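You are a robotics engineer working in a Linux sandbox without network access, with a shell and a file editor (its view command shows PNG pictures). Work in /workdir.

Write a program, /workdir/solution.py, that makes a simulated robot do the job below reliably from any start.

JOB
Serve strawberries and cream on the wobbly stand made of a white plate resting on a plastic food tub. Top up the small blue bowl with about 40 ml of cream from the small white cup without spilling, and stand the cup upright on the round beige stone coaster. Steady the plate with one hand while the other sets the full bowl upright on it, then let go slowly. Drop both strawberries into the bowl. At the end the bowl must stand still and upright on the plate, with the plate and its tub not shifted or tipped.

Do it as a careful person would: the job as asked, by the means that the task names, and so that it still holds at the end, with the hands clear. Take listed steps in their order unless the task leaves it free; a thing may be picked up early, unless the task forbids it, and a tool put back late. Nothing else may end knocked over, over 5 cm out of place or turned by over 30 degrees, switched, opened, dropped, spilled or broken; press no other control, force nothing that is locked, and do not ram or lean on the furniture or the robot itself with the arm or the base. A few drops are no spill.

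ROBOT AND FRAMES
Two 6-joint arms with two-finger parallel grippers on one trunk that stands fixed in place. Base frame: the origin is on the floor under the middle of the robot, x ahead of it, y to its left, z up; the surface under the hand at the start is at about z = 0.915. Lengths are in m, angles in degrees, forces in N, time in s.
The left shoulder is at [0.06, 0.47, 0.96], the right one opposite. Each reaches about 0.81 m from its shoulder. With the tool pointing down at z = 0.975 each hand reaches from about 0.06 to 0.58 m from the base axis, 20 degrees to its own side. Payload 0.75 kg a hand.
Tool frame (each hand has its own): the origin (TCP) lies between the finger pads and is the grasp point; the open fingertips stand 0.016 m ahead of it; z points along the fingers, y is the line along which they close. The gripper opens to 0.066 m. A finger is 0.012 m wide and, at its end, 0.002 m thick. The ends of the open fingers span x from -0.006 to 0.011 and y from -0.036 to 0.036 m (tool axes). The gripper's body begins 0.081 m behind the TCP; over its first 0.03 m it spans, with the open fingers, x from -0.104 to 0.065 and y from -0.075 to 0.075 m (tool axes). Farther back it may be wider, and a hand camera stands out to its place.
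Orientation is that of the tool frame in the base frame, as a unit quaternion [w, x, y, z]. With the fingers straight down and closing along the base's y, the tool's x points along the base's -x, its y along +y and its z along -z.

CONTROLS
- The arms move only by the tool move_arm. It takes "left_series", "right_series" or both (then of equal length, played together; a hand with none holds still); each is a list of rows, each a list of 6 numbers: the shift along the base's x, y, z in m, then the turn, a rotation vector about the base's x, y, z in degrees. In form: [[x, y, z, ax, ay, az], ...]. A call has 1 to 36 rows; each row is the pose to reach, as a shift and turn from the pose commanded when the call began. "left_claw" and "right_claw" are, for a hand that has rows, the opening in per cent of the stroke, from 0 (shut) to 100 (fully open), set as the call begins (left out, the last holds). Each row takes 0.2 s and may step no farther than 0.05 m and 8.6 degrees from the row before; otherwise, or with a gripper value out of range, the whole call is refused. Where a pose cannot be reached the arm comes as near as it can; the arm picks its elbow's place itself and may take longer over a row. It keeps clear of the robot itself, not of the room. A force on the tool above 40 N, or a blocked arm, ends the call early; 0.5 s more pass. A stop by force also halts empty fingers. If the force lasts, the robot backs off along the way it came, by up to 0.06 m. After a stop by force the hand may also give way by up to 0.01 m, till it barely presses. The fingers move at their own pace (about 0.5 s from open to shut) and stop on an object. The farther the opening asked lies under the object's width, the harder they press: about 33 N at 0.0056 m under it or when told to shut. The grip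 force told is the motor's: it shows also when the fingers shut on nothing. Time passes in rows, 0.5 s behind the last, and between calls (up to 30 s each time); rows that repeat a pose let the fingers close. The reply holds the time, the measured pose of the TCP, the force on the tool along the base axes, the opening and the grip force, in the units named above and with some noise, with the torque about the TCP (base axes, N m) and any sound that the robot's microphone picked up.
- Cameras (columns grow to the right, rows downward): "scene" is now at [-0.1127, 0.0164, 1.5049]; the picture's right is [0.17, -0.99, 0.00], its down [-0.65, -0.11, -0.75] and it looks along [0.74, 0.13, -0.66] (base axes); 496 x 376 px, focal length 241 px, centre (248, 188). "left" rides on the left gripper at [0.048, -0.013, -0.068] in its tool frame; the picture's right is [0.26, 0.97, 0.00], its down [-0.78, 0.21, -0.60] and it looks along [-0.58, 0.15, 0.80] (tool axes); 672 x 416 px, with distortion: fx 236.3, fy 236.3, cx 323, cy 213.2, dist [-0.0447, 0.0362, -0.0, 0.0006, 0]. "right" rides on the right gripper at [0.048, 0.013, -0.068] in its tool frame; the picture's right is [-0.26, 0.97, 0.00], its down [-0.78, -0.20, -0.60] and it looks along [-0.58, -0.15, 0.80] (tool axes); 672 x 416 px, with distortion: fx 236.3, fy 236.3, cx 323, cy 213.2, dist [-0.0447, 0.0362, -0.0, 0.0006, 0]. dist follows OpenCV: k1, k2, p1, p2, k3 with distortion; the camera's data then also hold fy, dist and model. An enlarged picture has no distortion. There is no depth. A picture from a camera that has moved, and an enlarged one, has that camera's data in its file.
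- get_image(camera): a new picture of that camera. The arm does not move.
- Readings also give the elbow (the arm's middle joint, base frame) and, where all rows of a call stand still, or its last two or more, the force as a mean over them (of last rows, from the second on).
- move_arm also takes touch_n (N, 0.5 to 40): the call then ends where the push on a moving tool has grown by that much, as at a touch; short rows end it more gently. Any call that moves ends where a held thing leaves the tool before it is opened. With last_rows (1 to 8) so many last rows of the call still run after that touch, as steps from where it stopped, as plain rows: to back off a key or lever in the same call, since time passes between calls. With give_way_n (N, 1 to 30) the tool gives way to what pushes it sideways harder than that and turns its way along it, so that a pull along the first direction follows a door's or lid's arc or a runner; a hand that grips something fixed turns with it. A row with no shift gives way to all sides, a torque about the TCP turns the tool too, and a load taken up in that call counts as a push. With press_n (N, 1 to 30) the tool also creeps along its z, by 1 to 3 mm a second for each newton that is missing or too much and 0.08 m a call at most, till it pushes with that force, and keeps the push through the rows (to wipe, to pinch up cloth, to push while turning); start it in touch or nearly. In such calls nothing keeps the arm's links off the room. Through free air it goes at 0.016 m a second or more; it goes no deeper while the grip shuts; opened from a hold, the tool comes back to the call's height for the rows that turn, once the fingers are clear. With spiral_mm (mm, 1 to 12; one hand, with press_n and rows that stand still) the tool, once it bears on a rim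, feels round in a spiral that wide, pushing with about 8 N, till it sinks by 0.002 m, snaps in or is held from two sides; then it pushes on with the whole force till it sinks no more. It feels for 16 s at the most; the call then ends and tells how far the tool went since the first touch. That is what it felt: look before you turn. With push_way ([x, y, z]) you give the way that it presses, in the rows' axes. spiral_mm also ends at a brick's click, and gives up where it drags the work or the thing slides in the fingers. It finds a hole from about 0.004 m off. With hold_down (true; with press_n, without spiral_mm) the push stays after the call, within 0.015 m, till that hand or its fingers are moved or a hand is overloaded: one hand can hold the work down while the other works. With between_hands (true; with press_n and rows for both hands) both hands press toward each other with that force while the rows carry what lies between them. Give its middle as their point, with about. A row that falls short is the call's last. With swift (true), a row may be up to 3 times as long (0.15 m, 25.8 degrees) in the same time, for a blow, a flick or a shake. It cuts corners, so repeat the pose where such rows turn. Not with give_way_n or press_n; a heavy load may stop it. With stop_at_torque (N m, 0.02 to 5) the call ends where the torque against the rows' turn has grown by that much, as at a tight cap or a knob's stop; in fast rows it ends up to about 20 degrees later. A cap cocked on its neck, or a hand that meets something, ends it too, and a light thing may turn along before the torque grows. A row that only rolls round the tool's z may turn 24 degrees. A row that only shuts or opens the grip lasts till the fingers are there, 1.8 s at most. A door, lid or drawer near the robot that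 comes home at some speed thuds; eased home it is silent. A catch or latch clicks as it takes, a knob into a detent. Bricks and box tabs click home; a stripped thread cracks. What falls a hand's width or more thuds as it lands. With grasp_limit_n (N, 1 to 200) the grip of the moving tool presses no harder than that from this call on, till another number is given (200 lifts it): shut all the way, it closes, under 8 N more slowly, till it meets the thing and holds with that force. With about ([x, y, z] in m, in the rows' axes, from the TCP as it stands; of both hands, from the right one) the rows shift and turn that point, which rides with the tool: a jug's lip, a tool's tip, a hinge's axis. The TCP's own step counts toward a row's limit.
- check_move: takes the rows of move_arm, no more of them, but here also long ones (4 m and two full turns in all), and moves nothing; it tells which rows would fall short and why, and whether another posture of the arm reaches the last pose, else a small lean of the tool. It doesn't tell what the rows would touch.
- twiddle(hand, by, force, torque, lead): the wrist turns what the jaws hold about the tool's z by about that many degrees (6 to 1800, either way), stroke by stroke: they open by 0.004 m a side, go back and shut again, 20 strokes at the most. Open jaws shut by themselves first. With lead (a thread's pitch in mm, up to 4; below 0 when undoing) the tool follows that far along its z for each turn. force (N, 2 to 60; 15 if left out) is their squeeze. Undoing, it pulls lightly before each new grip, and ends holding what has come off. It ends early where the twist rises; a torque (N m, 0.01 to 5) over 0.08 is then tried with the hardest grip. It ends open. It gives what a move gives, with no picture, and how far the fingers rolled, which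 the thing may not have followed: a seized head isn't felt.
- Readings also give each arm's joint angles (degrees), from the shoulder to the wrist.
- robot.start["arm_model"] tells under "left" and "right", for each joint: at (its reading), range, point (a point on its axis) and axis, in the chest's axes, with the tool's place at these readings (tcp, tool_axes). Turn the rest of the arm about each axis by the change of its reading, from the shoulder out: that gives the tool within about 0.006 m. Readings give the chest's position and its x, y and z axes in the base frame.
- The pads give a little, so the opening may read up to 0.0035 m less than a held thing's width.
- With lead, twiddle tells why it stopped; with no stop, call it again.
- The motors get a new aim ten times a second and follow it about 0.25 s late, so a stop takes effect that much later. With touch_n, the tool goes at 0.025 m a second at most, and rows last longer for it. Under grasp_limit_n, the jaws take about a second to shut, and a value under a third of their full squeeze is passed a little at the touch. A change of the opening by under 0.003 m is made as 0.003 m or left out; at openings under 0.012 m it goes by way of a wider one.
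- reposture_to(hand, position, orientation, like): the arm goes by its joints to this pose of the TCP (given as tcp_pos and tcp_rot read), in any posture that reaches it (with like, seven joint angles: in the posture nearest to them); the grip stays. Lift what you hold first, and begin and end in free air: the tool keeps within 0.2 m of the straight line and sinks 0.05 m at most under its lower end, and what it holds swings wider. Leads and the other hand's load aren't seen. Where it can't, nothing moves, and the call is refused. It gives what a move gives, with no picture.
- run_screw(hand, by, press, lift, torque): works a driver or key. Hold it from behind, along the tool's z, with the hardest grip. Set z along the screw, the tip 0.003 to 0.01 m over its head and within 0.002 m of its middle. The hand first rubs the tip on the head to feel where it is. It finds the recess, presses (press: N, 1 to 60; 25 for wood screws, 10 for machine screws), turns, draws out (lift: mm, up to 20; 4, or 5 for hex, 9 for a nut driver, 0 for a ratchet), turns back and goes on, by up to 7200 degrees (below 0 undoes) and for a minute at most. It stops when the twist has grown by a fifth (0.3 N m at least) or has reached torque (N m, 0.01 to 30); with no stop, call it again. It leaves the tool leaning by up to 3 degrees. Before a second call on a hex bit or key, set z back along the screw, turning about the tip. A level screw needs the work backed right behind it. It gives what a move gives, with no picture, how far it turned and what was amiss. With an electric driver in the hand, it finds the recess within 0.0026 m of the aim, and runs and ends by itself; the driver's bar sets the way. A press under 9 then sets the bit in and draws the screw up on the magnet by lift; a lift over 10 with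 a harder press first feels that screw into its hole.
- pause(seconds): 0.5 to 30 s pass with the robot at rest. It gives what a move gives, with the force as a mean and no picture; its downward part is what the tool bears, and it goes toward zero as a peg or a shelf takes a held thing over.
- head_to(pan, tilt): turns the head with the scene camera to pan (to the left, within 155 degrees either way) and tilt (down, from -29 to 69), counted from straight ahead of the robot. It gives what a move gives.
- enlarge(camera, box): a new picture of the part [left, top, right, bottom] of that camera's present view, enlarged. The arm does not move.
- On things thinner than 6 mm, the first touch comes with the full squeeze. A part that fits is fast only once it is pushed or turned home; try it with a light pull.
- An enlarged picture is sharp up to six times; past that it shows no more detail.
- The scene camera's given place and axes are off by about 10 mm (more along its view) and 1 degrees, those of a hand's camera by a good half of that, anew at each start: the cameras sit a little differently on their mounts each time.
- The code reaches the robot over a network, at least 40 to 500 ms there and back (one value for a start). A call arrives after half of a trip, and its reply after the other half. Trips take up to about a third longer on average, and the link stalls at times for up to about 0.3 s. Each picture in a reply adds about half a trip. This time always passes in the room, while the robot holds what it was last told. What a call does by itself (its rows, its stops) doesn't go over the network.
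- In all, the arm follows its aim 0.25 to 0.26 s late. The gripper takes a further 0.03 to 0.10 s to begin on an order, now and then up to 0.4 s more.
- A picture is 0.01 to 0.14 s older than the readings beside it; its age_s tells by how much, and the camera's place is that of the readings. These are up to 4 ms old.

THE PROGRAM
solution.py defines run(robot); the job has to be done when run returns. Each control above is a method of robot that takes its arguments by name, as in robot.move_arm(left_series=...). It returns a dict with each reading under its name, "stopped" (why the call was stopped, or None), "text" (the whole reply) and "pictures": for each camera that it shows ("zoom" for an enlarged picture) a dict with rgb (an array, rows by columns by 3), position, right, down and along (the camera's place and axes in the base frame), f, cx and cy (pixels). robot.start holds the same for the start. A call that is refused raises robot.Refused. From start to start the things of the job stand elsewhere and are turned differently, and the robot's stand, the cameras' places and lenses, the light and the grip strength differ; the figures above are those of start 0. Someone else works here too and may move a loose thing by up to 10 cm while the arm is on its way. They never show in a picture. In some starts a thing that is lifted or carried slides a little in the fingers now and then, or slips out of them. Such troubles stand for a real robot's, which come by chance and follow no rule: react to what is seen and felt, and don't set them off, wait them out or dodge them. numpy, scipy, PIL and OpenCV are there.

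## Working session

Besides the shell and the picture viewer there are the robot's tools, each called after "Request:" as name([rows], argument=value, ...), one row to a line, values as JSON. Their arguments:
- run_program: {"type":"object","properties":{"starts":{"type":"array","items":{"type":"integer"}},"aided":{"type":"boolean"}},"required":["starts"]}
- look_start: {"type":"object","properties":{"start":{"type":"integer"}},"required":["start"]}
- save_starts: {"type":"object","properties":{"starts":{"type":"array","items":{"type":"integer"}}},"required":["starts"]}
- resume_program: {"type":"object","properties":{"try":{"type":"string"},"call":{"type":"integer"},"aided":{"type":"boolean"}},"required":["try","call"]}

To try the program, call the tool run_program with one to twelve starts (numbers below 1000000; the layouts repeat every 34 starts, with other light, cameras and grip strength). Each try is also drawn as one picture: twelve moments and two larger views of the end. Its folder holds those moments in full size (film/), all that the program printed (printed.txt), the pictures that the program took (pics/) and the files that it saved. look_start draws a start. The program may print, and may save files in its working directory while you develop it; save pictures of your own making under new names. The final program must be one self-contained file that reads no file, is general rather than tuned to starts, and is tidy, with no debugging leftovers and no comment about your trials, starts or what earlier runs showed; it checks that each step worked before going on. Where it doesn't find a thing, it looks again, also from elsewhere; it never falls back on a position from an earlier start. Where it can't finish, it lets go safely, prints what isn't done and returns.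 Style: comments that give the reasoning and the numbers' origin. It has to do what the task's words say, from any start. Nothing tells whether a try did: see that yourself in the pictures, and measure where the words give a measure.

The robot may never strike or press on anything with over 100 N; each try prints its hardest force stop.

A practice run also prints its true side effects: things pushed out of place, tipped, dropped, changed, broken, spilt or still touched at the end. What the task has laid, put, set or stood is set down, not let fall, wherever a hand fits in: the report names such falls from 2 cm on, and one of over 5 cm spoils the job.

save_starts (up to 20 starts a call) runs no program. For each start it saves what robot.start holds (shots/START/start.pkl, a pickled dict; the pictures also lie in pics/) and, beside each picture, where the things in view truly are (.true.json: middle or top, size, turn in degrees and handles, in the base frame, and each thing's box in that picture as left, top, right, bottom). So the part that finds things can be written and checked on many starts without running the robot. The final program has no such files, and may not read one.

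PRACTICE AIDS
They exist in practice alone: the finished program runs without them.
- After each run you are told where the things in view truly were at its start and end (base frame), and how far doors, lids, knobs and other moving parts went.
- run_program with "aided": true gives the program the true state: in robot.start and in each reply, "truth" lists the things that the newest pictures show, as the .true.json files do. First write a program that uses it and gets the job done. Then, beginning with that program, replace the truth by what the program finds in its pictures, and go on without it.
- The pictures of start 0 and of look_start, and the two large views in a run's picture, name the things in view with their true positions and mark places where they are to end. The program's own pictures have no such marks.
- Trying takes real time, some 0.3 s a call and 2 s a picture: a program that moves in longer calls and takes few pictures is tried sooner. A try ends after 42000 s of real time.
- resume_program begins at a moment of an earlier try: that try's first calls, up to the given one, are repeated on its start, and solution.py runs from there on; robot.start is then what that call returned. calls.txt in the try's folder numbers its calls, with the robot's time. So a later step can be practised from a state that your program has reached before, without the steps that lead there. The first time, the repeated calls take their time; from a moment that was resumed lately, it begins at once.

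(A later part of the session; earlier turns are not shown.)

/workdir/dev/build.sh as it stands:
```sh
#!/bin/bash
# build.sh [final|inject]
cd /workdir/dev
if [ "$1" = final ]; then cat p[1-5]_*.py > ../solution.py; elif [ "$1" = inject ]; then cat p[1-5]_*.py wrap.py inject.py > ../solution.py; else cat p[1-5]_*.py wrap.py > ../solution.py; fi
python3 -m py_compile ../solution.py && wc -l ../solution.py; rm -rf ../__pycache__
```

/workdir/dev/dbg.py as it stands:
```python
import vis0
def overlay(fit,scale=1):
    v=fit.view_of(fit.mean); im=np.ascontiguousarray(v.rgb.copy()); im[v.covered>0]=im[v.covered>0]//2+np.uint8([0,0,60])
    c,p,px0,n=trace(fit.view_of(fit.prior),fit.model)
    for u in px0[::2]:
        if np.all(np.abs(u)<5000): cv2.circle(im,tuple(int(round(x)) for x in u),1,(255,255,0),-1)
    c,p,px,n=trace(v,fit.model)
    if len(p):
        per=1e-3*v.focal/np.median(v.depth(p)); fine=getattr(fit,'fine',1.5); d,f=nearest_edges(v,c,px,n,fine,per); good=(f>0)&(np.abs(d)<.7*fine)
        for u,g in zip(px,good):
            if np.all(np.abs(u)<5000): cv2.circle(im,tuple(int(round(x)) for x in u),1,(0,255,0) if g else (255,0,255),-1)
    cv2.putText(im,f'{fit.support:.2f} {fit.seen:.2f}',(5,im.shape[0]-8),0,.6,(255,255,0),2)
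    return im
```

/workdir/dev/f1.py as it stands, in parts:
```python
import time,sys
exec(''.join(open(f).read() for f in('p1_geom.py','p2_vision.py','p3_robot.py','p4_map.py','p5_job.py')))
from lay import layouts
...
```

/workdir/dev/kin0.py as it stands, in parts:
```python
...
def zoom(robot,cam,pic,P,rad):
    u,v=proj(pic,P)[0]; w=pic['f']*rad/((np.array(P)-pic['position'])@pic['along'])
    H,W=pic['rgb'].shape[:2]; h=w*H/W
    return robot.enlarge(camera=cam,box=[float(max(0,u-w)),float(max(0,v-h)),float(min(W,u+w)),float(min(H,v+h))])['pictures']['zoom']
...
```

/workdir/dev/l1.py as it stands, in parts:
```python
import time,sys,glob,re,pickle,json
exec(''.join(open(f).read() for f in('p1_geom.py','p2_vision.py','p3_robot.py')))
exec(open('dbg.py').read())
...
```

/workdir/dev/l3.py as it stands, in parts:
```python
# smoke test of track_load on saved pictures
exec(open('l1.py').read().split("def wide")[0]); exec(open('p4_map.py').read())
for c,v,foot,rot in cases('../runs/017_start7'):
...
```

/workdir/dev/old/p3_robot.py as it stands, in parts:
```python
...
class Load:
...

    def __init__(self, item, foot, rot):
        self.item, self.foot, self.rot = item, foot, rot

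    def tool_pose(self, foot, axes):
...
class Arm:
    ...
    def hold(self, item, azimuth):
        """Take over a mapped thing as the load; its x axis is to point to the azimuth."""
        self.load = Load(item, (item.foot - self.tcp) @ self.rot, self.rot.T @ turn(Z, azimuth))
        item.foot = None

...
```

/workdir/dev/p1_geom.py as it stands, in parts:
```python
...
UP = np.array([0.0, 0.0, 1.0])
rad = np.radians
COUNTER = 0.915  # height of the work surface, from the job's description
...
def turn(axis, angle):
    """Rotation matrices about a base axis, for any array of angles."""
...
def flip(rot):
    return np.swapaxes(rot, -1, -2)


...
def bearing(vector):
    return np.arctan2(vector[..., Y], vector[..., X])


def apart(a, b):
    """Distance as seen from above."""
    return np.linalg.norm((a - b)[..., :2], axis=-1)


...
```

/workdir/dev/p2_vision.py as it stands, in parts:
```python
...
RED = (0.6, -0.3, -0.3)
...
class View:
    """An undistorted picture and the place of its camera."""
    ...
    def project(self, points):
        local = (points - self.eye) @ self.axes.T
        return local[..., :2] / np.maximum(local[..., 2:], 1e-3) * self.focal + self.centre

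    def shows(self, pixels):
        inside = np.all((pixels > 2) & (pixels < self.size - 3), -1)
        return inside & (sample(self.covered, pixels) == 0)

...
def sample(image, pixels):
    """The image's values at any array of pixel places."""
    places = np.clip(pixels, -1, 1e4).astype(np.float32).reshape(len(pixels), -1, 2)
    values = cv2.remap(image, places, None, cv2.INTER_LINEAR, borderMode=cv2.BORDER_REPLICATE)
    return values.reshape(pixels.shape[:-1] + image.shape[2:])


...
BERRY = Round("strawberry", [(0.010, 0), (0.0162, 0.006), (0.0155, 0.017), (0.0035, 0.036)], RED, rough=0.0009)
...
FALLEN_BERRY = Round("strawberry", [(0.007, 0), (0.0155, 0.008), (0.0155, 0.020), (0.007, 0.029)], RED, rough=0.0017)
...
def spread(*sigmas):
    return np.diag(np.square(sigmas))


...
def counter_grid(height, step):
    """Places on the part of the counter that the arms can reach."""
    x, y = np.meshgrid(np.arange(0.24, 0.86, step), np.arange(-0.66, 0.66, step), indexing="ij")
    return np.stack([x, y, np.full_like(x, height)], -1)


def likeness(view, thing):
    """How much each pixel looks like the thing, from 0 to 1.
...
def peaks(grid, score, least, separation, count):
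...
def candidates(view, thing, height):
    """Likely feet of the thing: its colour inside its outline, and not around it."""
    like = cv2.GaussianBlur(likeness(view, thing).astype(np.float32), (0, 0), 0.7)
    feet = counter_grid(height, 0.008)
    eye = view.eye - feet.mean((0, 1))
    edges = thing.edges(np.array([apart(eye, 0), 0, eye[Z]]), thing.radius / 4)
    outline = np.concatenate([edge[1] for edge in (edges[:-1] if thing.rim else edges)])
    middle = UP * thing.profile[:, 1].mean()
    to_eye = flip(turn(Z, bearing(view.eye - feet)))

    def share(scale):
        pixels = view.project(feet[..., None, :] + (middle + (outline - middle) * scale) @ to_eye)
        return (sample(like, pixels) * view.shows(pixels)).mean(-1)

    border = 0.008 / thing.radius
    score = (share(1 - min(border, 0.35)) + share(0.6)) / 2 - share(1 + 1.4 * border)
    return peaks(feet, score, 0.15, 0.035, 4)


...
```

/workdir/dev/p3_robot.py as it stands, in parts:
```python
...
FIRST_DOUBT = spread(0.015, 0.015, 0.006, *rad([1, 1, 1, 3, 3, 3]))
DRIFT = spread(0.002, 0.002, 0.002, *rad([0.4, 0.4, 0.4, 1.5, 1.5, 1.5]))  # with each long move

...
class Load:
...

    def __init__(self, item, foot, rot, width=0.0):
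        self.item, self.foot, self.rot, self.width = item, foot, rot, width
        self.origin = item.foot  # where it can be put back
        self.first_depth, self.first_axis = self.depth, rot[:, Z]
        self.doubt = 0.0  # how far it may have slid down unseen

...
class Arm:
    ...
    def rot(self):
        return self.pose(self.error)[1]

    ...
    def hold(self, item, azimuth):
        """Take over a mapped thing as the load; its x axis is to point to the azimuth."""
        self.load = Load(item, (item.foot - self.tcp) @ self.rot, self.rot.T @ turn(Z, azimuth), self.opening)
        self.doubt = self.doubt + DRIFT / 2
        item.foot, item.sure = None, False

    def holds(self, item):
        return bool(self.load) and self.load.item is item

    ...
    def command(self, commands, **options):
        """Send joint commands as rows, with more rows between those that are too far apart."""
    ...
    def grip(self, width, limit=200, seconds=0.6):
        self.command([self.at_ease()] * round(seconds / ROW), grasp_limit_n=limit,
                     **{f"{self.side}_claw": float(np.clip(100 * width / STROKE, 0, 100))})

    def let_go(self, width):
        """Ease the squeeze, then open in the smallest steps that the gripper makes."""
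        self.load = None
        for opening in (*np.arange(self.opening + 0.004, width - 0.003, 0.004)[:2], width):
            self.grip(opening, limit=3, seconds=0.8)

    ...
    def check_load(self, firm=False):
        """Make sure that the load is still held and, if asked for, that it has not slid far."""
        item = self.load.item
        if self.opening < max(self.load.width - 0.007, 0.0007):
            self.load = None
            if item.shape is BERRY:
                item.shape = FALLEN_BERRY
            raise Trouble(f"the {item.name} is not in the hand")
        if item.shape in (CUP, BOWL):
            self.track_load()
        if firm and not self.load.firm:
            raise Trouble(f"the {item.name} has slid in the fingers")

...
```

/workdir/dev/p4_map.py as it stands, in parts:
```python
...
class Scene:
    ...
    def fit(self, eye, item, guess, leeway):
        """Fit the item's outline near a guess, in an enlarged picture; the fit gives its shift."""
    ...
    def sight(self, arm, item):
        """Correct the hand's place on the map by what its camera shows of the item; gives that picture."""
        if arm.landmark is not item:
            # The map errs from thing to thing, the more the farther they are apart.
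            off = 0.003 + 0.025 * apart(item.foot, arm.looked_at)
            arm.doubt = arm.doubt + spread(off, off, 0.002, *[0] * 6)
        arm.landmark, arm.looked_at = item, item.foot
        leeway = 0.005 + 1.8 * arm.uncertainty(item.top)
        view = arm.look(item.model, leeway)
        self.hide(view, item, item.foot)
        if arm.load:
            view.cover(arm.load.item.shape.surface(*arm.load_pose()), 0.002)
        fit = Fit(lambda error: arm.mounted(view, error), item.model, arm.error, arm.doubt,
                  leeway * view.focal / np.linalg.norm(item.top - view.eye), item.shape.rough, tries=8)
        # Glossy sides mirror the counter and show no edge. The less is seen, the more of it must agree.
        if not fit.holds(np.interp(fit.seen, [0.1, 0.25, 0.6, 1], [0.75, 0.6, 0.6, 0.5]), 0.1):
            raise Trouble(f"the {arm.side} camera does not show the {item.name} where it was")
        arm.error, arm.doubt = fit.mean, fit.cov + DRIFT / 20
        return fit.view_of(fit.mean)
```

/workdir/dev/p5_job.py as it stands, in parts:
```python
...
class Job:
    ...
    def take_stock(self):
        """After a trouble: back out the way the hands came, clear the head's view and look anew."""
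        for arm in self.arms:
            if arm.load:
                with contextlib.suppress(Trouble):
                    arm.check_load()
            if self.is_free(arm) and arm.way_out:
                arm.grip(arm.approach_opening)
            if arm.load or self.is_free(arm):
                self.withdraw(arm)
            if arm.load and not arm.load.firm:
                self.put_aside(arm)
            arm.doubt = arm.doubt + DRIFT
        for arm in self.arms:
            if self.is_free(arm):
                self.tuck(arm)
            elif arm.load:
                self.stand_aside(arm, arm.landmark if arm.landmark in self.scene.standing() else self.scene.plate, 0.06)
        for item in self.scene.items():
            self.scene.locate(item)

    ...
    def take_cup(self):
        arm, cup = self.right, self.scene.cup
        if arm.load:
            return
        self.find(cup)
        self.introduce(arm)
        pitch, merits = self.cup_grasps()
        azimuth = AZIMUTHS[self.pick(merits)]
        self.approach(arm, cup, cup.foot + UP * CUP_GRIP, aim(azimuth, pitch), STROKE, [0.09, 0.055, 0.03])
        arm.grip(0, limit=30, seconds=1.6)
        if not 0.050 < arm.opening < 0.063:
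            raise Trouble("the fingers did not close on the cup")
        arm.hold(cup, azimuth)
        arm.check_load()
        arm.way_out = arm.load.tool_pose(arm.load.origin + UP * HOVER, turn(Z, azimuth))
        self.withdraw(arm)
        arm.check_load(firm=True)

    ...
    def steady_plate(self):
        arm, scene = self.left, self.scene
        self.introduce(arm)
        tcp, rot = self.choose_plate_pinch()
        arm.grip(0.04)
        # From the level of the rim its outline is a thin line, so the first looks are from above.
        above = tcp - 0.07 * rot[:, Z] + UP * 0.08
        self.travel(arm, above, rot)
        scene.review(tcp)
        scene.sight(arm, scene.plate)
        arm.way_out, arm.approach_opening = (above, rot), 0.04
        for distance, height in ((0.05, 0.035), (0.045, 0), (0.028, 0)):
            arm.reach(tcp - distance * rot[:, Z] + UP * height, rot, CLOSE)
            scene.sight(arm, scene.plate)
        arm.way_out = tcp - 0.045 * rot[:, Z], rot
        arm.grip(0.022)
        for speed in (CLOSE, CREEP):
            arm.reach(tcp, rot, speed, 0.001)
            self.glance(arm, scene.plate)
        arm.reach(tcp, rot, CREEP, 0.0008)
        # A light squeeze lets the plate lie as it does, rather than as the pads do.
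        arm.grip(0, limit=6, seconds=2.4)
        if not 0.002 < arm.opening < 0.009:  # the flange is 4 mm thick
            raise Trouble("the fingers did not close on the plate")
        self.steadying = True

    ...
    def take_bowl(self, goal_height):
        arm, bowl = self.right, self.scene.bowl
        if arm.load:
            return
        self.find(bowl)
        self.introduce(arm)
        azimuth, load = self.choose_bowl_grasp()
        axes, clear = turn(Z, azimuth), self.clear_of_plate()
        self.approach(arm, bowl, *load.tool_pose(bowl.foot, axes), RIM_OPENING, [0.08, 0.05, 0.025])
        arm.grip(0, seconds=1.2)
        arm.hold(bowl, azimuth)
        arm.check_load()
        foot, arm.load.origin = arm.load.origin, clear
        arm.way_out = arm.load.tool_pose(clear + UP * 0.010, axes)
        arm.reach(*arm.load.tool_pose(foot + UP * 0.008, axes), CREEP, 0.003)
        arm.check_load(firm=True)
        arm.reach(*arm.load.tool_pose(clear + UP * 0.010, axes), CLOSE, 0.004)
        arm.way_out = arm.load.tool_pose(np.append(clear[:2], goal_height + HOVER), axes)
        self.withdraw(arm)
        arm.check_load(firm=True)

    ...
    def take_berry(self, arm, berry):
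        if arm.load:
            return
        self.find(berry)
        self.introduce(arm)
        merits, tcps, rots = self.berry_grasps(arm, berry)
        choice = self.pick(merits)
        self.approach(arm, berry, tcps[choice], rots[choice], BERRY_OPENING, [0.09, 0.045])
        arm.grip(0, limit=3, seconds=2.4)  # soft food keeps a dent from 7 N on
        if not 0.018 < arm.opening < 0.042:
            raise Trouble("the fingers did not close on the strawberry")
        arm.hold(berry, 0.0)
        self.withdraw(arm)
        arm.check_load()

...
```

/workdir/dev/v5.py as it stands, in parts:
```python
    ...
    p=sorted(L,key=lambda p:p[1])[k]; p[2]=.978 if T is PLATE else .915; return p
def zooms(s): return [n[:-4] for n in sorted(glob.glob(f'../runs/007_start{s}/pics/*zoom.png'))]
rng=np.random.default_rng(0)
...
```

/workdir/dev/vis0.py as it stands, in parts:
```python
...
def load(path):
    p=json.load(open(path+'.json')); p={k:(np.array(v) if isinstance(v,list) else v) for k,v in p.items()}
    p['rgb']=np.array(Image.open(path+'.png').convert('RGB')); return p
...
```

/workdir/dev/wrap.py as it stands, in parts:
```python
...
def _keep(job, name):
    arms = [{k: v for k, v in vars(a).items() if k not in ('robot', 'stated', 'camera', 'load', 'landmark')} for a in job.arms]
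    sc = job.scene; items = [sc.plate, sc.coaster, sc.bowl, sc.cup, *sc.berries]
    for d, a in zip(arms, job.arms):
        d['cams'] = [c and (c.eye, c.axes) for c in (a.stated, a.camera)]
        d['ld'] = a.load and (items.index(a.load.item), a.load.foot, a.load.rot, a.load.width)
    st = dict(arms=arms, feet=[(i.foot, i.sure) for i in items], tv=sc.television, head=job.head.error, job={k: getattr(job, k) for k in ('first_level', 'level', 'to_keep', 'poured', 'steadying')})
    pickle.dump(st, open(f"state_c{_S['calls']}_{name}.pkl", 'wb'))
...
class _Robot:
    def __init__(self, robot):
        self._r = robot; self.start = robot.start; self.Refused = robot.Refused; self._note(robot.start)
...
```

```bash
cd /workdir/dev; cat > v9.py <<'E'
import os,sys,pickle,json,glob,time
exec(open('p1_geom.py').read()+open('p2_vision.py').read()+open('dbg.py').read())
np.set_printoptions(precision=2,suppress=True,linewidth=200)
def parts(view,thing,height):
    like = cv2.GaussianBlur(likeness(view, thing).astype(np.float32), (0, 0), 0.7)
    feet = counter_grid(height, 0.008)
    eye = view.eye - feet.mean((0, 1))
    edges = thing.edges(np.array([apart(eye, 0), 0, eye[Z]]), thing.radius / 4)
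    outline = np.concatenate([edge[1] for edge in (edges[:-1] if thing.rim else edges)])
    middle = UP * thing.profile[:, 1].mean()
    to_eye = flip(turn(Z, bearing(view.eye - feet)))
    def share(scale):
        pixels = view.project(feet[..., None, :] + (middle + (outline - middle) * scale) @ to_eye)
        return (sample(like, pixels) * view.shows(pixels)).mean(-1)
    border = 0.008 / thing.radius
    return feet,(share(1 - min(border, 0.35)) + share(0.6)) / 2, share(1 + 1.4 * border), share(2.5)
for d in sorted(glob.glob('../runs/018_start*'))+sorted(glob.glob('../runs/017_start*')):
    zs=sorted(glob.glob(d+'/pics/*zoom.png'))
    v=View(vis0.load(zs[0][:-4]))
    for T in (BERRY,FALLEN_BERRY):
        feet,i,o,oo=parts(v,T,COUNTER)
        out=[]
        for k,r in((1,o),(3,o),(5,oo)):
            sc=i-k*r
            out.append([(round(p[0],2),round(p[1],2),round(float(sc[np.unravel_index(np.argmin(np.linalg.norm(feet-p,axis=-1)),sc.shape)]),2)) for p in peaks(feet,sc,.15,.035,4)])
        print(d[-7:],v.focal.__round__(),*[' '.join(f'({a},{b}){c}' for a,b,c in x) for x in out],sep=' | ')
E
python3 v9.py
```

```text
start30 | 185 | (0.35,0.37)0.75 (0.38,0.25)0.64 (0.82,-0.52)0.46 (0.71,-0.46)0.39 | (0.35,0.37)0.75 (0.38,0.25)0.64 | (0.35,0.37)0.75 (0.38,0.25)0.64
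start30 | 185 | (0.35,0.37)0.8 (0.38,0.25)0.69 (0.71,-0.46)0.44 (0.74,-0.2)0.4 | (0.35,0.37)0.79 (0.38,0.25)0.69 | (0.35,0.37)0.8 (0.38,0.25)0.69
start36 | 237 | (0.39,0.3)0.9 (0.42,0.18)0.84 (0.81,-0.58)0.58 (0.81,-0.27)0.41 | (0.39,0.3)0.9 (0.42,0.18)0.84 | (0.39,0.3)0.9 (0.42,0.18)0.84
start36 | 237 | (0.39,0.3)0.92 (0.42,0.18)0.87 (0.79,-0.57)0.48 (0.81,-0.27)0.45 | (0.39,0.3)0.92 (0.42,0.18)0.87 | (0.39,0.3)0.92 (0.42,0.18)0.87
start37 | 210 | (0.36,0.37)0.87 (0.39,0.25)0.74 (0.83,-0.49)0.45 (0.76,-0.45)0.38 | (0.36,0.37)0.87 (0.39,0.25)0.74 | (0.36,0.37)0.87 (0.39,0.25)0.74
start37 | 210 | (0.36,0.37)0.89 (0.39,0.25)0.78 (0.75,-0.44)0.44 (0.78,-0.19)0.4 | (0.36,0.37)0.89 (0.39,0.25)0.78 | (0.36,0.37)0.89 (0.39,0.25)0.78
start38 | 196 | (0.44,0.26)0.69 (0.46,0.14)0.63 (0.83,-0.58)0.52 (0.83,-0.29)0.38 | (0.44,0.26)0.69 (0.46,0.14)0.63 | (0.44,0.26)0.69 (0.46,0.14)0.63
start38 | 196 | (0.44,0.26)0.75 (0.47,0.14)0.68 (0.82,-0.57)0.45 (0.83,-0.28)0.42 | (0.44,0.26)0.75 (0.47,0.14)0.67 | (0.44,0.26)0.75 (0.47,0.14)0.68
start42 | 207 | (0.38,0.28)0.88 (0.4,0.16)0.74 (0.74,-0.58)0.66 (0.78,-0.28)0.37 | (0.38,0.28)0.88 (0.4,0.16)0.74 | (0.38,0.28)0.88 (0.4,0.16)0.74
start42 | 207 | (0.38,0.28)0.9 (0.4,0.16)0.77 (0.74,-0.58)0.6 (0.78,-0.28)0.4 | (0.38,0.28)0.9 (0.4,0.16)0.77 | (0.38,0.28)0.9 (0.4,0.16)0.77
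start43 | 224 | (0.45,0.28)0.74 (0.47,0.16)0.63 (0.83,-0.56)0.53 (0.84,-0.27)0.39 | (0.45,0.28)0.74 (0.47,0.16)0.63 | (0.45,0.28)0.74 (0.47,0.16)0.63
start43 | 224 | (0.45,0.28)0.8 (0.47,0.16)0.67 (0.81,-0.54)0.44 (0.84,-0.27)0.43 | (0.45,0.28)0.8 (0.47,0.16)0.67 | (0.45,0.28)0.8 (0.47,0.16)0.67
start45 | 243 | (0.45,0.26)0.79 (0.47,0.14)0.68 (0.82,-0.58)0.57 (0.86,-0.6)0.42 | (0.45,0.26)0.79 (0.47,0.14)0.68 | (0.45,0.26)0.79 (0.47,0.14)0.68
start45 | 243 | (0.45,0.26)0.82 (0.48,0.14)0.73 (0.82,-0.58)0.46 (0.83,-0.29)0.44 | (0.45,0.26)0.82 (0.48,0.14)0.73 | (0.45,0.26)0.82 (0.48,0.14)0.73
start46 | 203 | (0.38,0.37)0.79 (0.41,0.25)0.74 (0.78,-0.45)0.4 (0.8,-0.2)0.38 | (0.38,0.37)0.79 (0.41,0.25)0.74 | (0.38,0.37)0.79 (0.41,0.25)0.74 (0.41,0.39)0.21
start46 | 203 | (0.38,0.37)0.83 (0.41,0.25)0.77 (0.78,-0.45)0.45 (0.79,-0.2)0.42 | (0.38,0.37)0.83 (0.41,0.25)0.77 | (0.38,0.37)0.83 (0.41,0.25)0.77
start47 | 247 | (0.44,0.27)0.84 (0.47,0.15)0.79 (0.83,-0.59)0.64 (0.85,-0.29)0.4 | (0.44,0.27)0.84 (0.47,0.15)0.79 | (0.44,0.27)0.84 (0.47,0.15)0.79
start47 | 247 | (0.44,0.27)0.88 (0.47,0.15)0.83 (0.83,-0.59)0.54 (0.85,-0.29)0.44 | (0.44,0.27)0.88 (0.47,0.15)0.83 | (0.44,0.27)0.88 (0.47,0.15)0.83
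start48 | 207 | (0.36,0.31)0.74 (0.39,0.19)0.62 (0.76,-0.54)0.49 (0.8,-0.55)0.38 | (0.36,0.31)0.74 (0.39,0.19)0.62 | (0.36,0.31)0.74 (0.39,0.19)0.62
start48 | 207 | (0.37,0.31)0.77 (0.39,0.19)0.67 (0.74,-0.52)0.43 (0.77,-0.24)0.4 | (0.37,0.31)0.76 (0.39,0.19)0.67 | (0.37,0.31)0.77 (0.39,0.19)0.67
_start7 | 233 | (0.45,0.24)0.82 (0.48,0.13)0.67 (0.86,-0.61)0.56 (0.86,-0.31)0.4 | (0.45,0.24)0.82 (0.48,0.13)0.67 | (0.45,0.24)0.82 (0.48,0.13)0.67
_start7 | 233 | (0.45,0.24)0.86 (0.48,0.13)0.72 (0.85,-0.6)0.46 (0.86,-0.31)0.45 | (0.45,0.24)0.86 (0.48,0.13)0.72 | (0.45,0.24)0.86 (0.48,0.13)0.72
start11 | 198 | (0.52,0.15)0.73 (0.49,0.27)0.72 | (0.52,0.15)0.73 (0.49,0.27)0.72 | (0.52,0.15)0.73 (0.49,0.27)0.72
start11 | 198 | (0.52,0.15)0.78 (0.49,0.27)0.78 | (0.52,0.15)0.78 (0.49,0.27)0.78 | (0.52,0.15)0.78 (0.49,0.27)0.78
start12 | 241 | (0.36,0.36)0.81 (0.38,0.24)0.8 (0.86,-0.52)0.45 (0.75,-0.46)0.41 | (0.36,0.36)0.81 (0.38,0.24)0.8 | (0.36,0.36)0.81 (0.38,0.24)0.8 (0.33,0.34)0.17
start12 | 241 | (0.38,0.24)0.84 (0.36,0.36)0.84 (0.75,-0.46)0.46 (0.77,-0.2)0.43 | (0.38,0.24)0.84 (0.36,0.36)0.84 | (0.38,0.24)0.84 (0.36,0.36)0.84
start13 | 238 | (0.48,0.27)0.8 (0.51,0.15)0.76 | (0.48,0.27)0.8 (0.51,0.15)0.76 | (0.48,0.27)0.8 (0.51,0.15)0.76 (0.51,0.28)0.2 (0.54,0.16)0.15
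start13 | 238 | (0.48,0.27)0.85 (0.52,0.15)0.8 | (0.48,0.27)0.84 (0.52,0.15)0.8 | (0.48,0.27)0.85 (0.52,0.15)0.8
start14 | 229 | (0.36,0.32)0.77 (0.38,0.19)0.73 (0.74,-0.56)0.66 (0.77,-0.25)0.42 | (0.36,0.32)0.77 (0.38,0.19)0.73 | (0.36,0.32)0.77 (0.38,0.19)0.73
start14 | 229 | (0.36,0.31)0.81 (0.38,0.19)0.76 (0.74,-0.56)0.58 (0.77,-0.25)0.47 | (0.36,0.31)0.81 (0.38,0.19)0.76 | (0.36,0.31)0.81 (0.38,0.19)0.76
start25 | 232 | (0.38,0.16)0.83 (0.35,0.28)0.82 (0.74,-0.57)0.68 (0.76,-0.28)0.4 | (0.38,0.16)0.83 (0.35,0.28)0.82 (0.74,-0.58)0.15 | (0.38,0.16)0.83 (0.35,0.28)0.82
start25 | 232 | (0.38,0.16)0.86 (0.35,0.28)0.84 (0.74,-0.58)0.64 (0.76,-0.27)0.44 | (0.38,0.16)0.86 (0.35,0.28)0.84 | (0.38,0.16)0.86 (0.35,0.28)0.84
_start3 | 200 | (0.36,0.4)0.79 (0.38,0.27)0.61 (0.84,-0.48)0.44 (0.74,-0.44)0.4 | (0.36,0.4)0.79 (0.38,0.27)0.61 | (0.36,0.4)0.79 (0.38,0.27)0.61
_start3 | 200 | (0.36,0.4)0.84 (0.39,0.28)0.67 (0.74,-0.44)0.44 (0.78,-0.17)0.43 | (0.36,0.4)0.84 (0.39,0.28)0.67 | (0.36,0.4)0.84 (0.39,0.28)0.67
_start4 | 203 | (0.46,0.28)0.71 (0.49,0.16)0.52 (0.86,-0.57)0.42 (0.85,-0.52)0.31 | (0.46,0.28)0.71 (0.49,0.16)0.52 | (0.46,0.28)0.71 (0.49,0.16)0.52 (0.43,0.26)0.24
_start4 | 203 | (0.46,0.28)0.77 (0.5,0.16)0.58 (0.85,-0.56)0.42 (0.86,-0.43)0.32 | (0.46,0.28)0.76 (0.5,0.16)0.58 | (0.46,0.28)0.77 (0.5,0.16)0.58
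start40 | 218 | (0.48,0.17)0.82 (0.51,0.05)0.57 | (0.48,0.17)0.82 (0.51,0.05)0.57 | (0.48,0.17)0.82 (0.51,0.05)0.57
start40 | 218 | (0.48,0.17)0.85 (0.51,0.04)0.62 | (0.48,0.17)0.85 (0.51,0.04)0.62 | (0.48,0.17)0.85 (0.51,0.04)0.62
_start5 | 189 | (0.5,0.14)0.59 (0.46,0.25)0.58 (0.86,-0.53)0.2 (0.86,-0.57)0.18 | (0.5,0.14)0.59 (0.47,0.26)0.58 | (0.5,0.14)0.59 (0.46,0.25)0.58 (0.5,0.27)0.2
_start5 | 189 | (0.47,0.26)0.64 (0.5,0.14)0.64 (0.86,-0.53)0.24 (0.86,-0.57)0.22 | (0.47,0.26)0.64 (0.5,0.14)0.64 | (0.47,0.26)0.65 (0.5,0.14)0.64
_start7 | 233 | (0.45,0.24)0.82 (0.48,0.13)0.67 (0.86,-0.61)0.56 (0.86,-0.31)0.4 | (0.45,0.24)0.82 (0.48,0.13)0.67 | (0.45,0.24)0.82 (0.48,0.13)0.67
_start7 | 233 | (0.45,0.24)0.87 (0.48,0.13)0.72 (0.85,-0.6)0.46 (0.86,-0.31)0.45 | (0.45,0.24)0.87 (0.48,0.13)0.72 | (0.45,0.24)0.87 (0.48,0.13)0.72
_start8 | 227 | (0.36,0.29)0.79 (0.39,0.17)0.76 (0.74,-0.56)0.66 (0.77,-0.26)0.4 | (0.36,0.29)0.79 (0.39,0.17)0.76 | (0.36,0.29)0.79 (0.39,0.17)0.76
_start8 | 227 | (0.36,0.29)0.82 (0.39,0.17)0.8 (0.74,-0.56)0.61 (0.77,-0.25)0.44 | (0.36,0.29)0.82 (0.39,0.17)0.8 | (0.36,0.29)0.82 (0.39,0.17)0.8
_start9 | 247 | (0.47,0.26)0.78 (0.5,0.14)0.64 (0.86,-0.61)0.4 (0.86,-0.57)0.28 | (0.47,0.26)0.78 (0.5,0.14)0.64 | (0.47,0.26)0.78 (0.5,0.14)0.64
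_start9 | 247 | (0.47,0.26)0.82 (0.5,0.14)0.7 (0.86,-0.6)0.4 (0.86,-0.56)0.29 | (0.47,0.26)0.82 (0.5,0.14)0.7 | (0.47,0.26)0.82 (0.5,0.14)0.7
```

```bash
cd /workdir/dev; grep -h "STOPPED" ../runs/01[5678]_*/log.txt | cut -c1-220; python3 - <<'E'
import re
def sub(f,a,b,n=1):
    s=open(f).read(); assert s.count(a)==n,(f,a,s.count(a)); open(f,'w').write(s.replace(a,b))
# 2: berries stand alone
sub('p2_vision.py','''    score = (share(1 - min(border, 0.35)) + share(0.6)) / 2 - share(1 + 1.4 * border)
''','''    # Nothing red lies close to a strawberry, whereas the corner of a red mat has red beside it.
    strictness = 4 if thing.colour is RED else 1
    score = (share(1 - min(border, 0.35)) + share(0.6)) / 2 - strictness * share(1 + 1.4 * border)
''')
# 1: wait for the fingers
sub('p3_robot.py','''    def let_go(self, width):''','''    def await_fingers(self):
        """Stand still till the opening holds; under a low force limit the fingers only creep."""
        for _ in range(6):
            before = self.opening
            self.command([self.sent])
            if abs(self.opening - before) < 0.0005:
                return

    def clasp(self, limit, seconds):
        self.grip(0, limit, seconds)
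        self.await_fingers()

    def let_go(self, width):''')
sub('p3_robot.py','''        if self.opening < max(self.load.width - 0.007, 0.0007):
''','''        if self.opening < LEAST_OPENING[item.name]:
''')
sub('p3_robot.py','''DRIFT = spread(''','''# The fingers are told to shut, so without their load they close to less than this.
LEAST_OPENING = {"cup": 0.045, "bowl": 0.0007, "strawberry": 0.018}
DRIFT = spread(''')
sub('p3_robot.py','''    def __init__(self, item, foot, rot, width=0.0):
        self.item, self.foot, self.rot, self.width = item, foot, rot, width
''','''    def __init__(self, item, foot, rot):
        self.item, self.foot, self.rot = item, foot, rot
''')
sub('p3_robot.py','self.rot.T @ turn(Z, azimuth), self.opening)','self.rot.T @ turn(Z, azimuth))')
sub('wrap.py',', a.load.width)',')')
sub('p5_job.py','arm.grip(0, limit=30, seconds=1.6)','arm.clasp(limit=30, seconds=1.6)')
sub('p5_job.py','arm.grip(0, limit=6, seconds=2.4)','arm.clasp(limit=6, seconds=2.4)')
sub('p5_job.py','arm.grip(0, seconds=1.2)','arm.clasp(limit=200, seconds=1.2)')
sub('p5_job.py','arm.grip(0, limit=3, seconds=2.4)','arm.clasp(limit=3, seconds=2.4)')
sub('p5_job.py','''            if arm.load:
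                with contextlib.suppress(Trouble):
                    arm.check_load()
''','''            if arm.load:
                arm.await_fingers()
                with contextlib.suppress(Trouble):
                    arm.check_load()
''')
# 3: gate and widening
sub('p5_job.py','''            arm.doubt = arm.doubt + DRIFT
''','''            # The more often a step has failed, the less the hand's place on the map is trusted.
            arm.doubt = arm.doubt + DRIFT + (self.troubles - 1) * FIRST_DOUBT / 8
''')
sub('p4_map.py','''        if not fit.holds(np.interp(fit.seen, [0.1, 0.25, 0.6, 1], [0.75, 0.6, 0.6, 0.5]), 0.1):
''','''        support = np.interp(fit.seen, [0.1, 0.25, 0.6, 1], [0.75, 0.6, 0.6, 0.5])
        if not fit.holds(support, 0.1) or fit.surprise > 18:  # so far off, the item is likelier to have moved
''')
E
grep -n "DRIFT = " -B6 p3_robot.py; grep -h "sight_" ../runs/01[678]_*/log.txt | awk '{for(i=1;i<=NF;i++) if($i=="chi") print $(i+1)}' | sort -n | uniq -c | tail -12
```

```text
[ 225.6 c140] STOPPED stopped in row 3 (right hand): the force on the tool passed its limit at 40 N (the readings are from after the stop); the commanded pose is now the measured one
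[ 246.1 c154] STOPPED stopped in row 5 (right hand): the force on the tool passed its limit at 40 N (the readings are from after the stop); the commanded pose is now the measured one
[ 250.8 c158] STOPPED stopped in row 4 (right hand): the force on the tool passed its limit at 40 N (the readings are from after the stop); the commanded pose is now the measured one
[ 253.9 c161] STOPPED stopped in row 5 (right hand): the force on the tool passed its limit at 40 N (the readings are from after the stop); the commanded pose is now the measured one
[ 257.1 c164] STOPPED stopped in row 5 (right hand): the force on the tool passed its limit at 40 N (the readings are from after the stop); the commanded pose is now the measured one
[ 260.4 c167] STOPPED stopped in row 6 (right hand): the force on the tool passed its limit at 40 N (the readings are from after the stop); the commanded pose is now the measured one
[ 208.8 c132] STOPPED stopped in row 10 (right hand): the held thing left the tool; the commanded pose is now the measured one
[ 114.0 c74] STOPPED stopped in row 12 (right hand): the held thing left the tool; the commanded pose is now the measured one [(0.066, 0.0), (0.0, 24.1)]
[ 113.8 c67] STOPPED stopped in row 15 (right hand): the held thing left the tool; the commanded pose is now the measured one [(0.0661, 0.1), (0.0, 25.3)]
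9-PAD = np.array([0.0035, 0, 0.008])  # middle of the fingers' last 16 mm, in the tool frame
10-# The hand is some millimetres and 2 to 6 degrees from where it is read, mostly
11-# through the wrist; the map is off by as much as the head camera is.
12-FIRST_DOUBT = spread(0.015, 0.015, 0.006, *rad([1, 1, 1, 3, 3, 3]))
13-# The fingers are told to shut, so without their load they close to less than this.
14-LEAST_OPENING = {"cup": 0.045, "bowl": 0.0007, "strawberry": 0.018}
15:DRIFT = spread(0.002, 0.002, 0.002, *rad([0.4, 0.4, 0.4, 1.5, 1.5, 1.5]))  # with each long move
    627 0
    281 1
     51 2
     14 3
      6 4
      2 5
      1 6
      1 8
      1 28
      1 45
```

```bash
cd /workdir/dev; python3 - <<'E'
s=open('p3_robot.py').read()
a='''# The fingers are told to shut, so without their load they close to less than this.
LEAST_OPENING = {"cup": 0.045, "bowl": 0.0007, "strawberry": 0.018}
'''
s=s.replace(a,'')
d='''DRIFT = spread(0.002, 0.002, 0.002, *rad([0.4, 0.4, 0.4, 1.5, 1.5, 1.5]))  # with each long move
'''
s=s.replace(d,d+a)
open('p3_robot.py','w').write(s)
E
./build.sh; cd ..
```

```text
2031 ../solution.py
```

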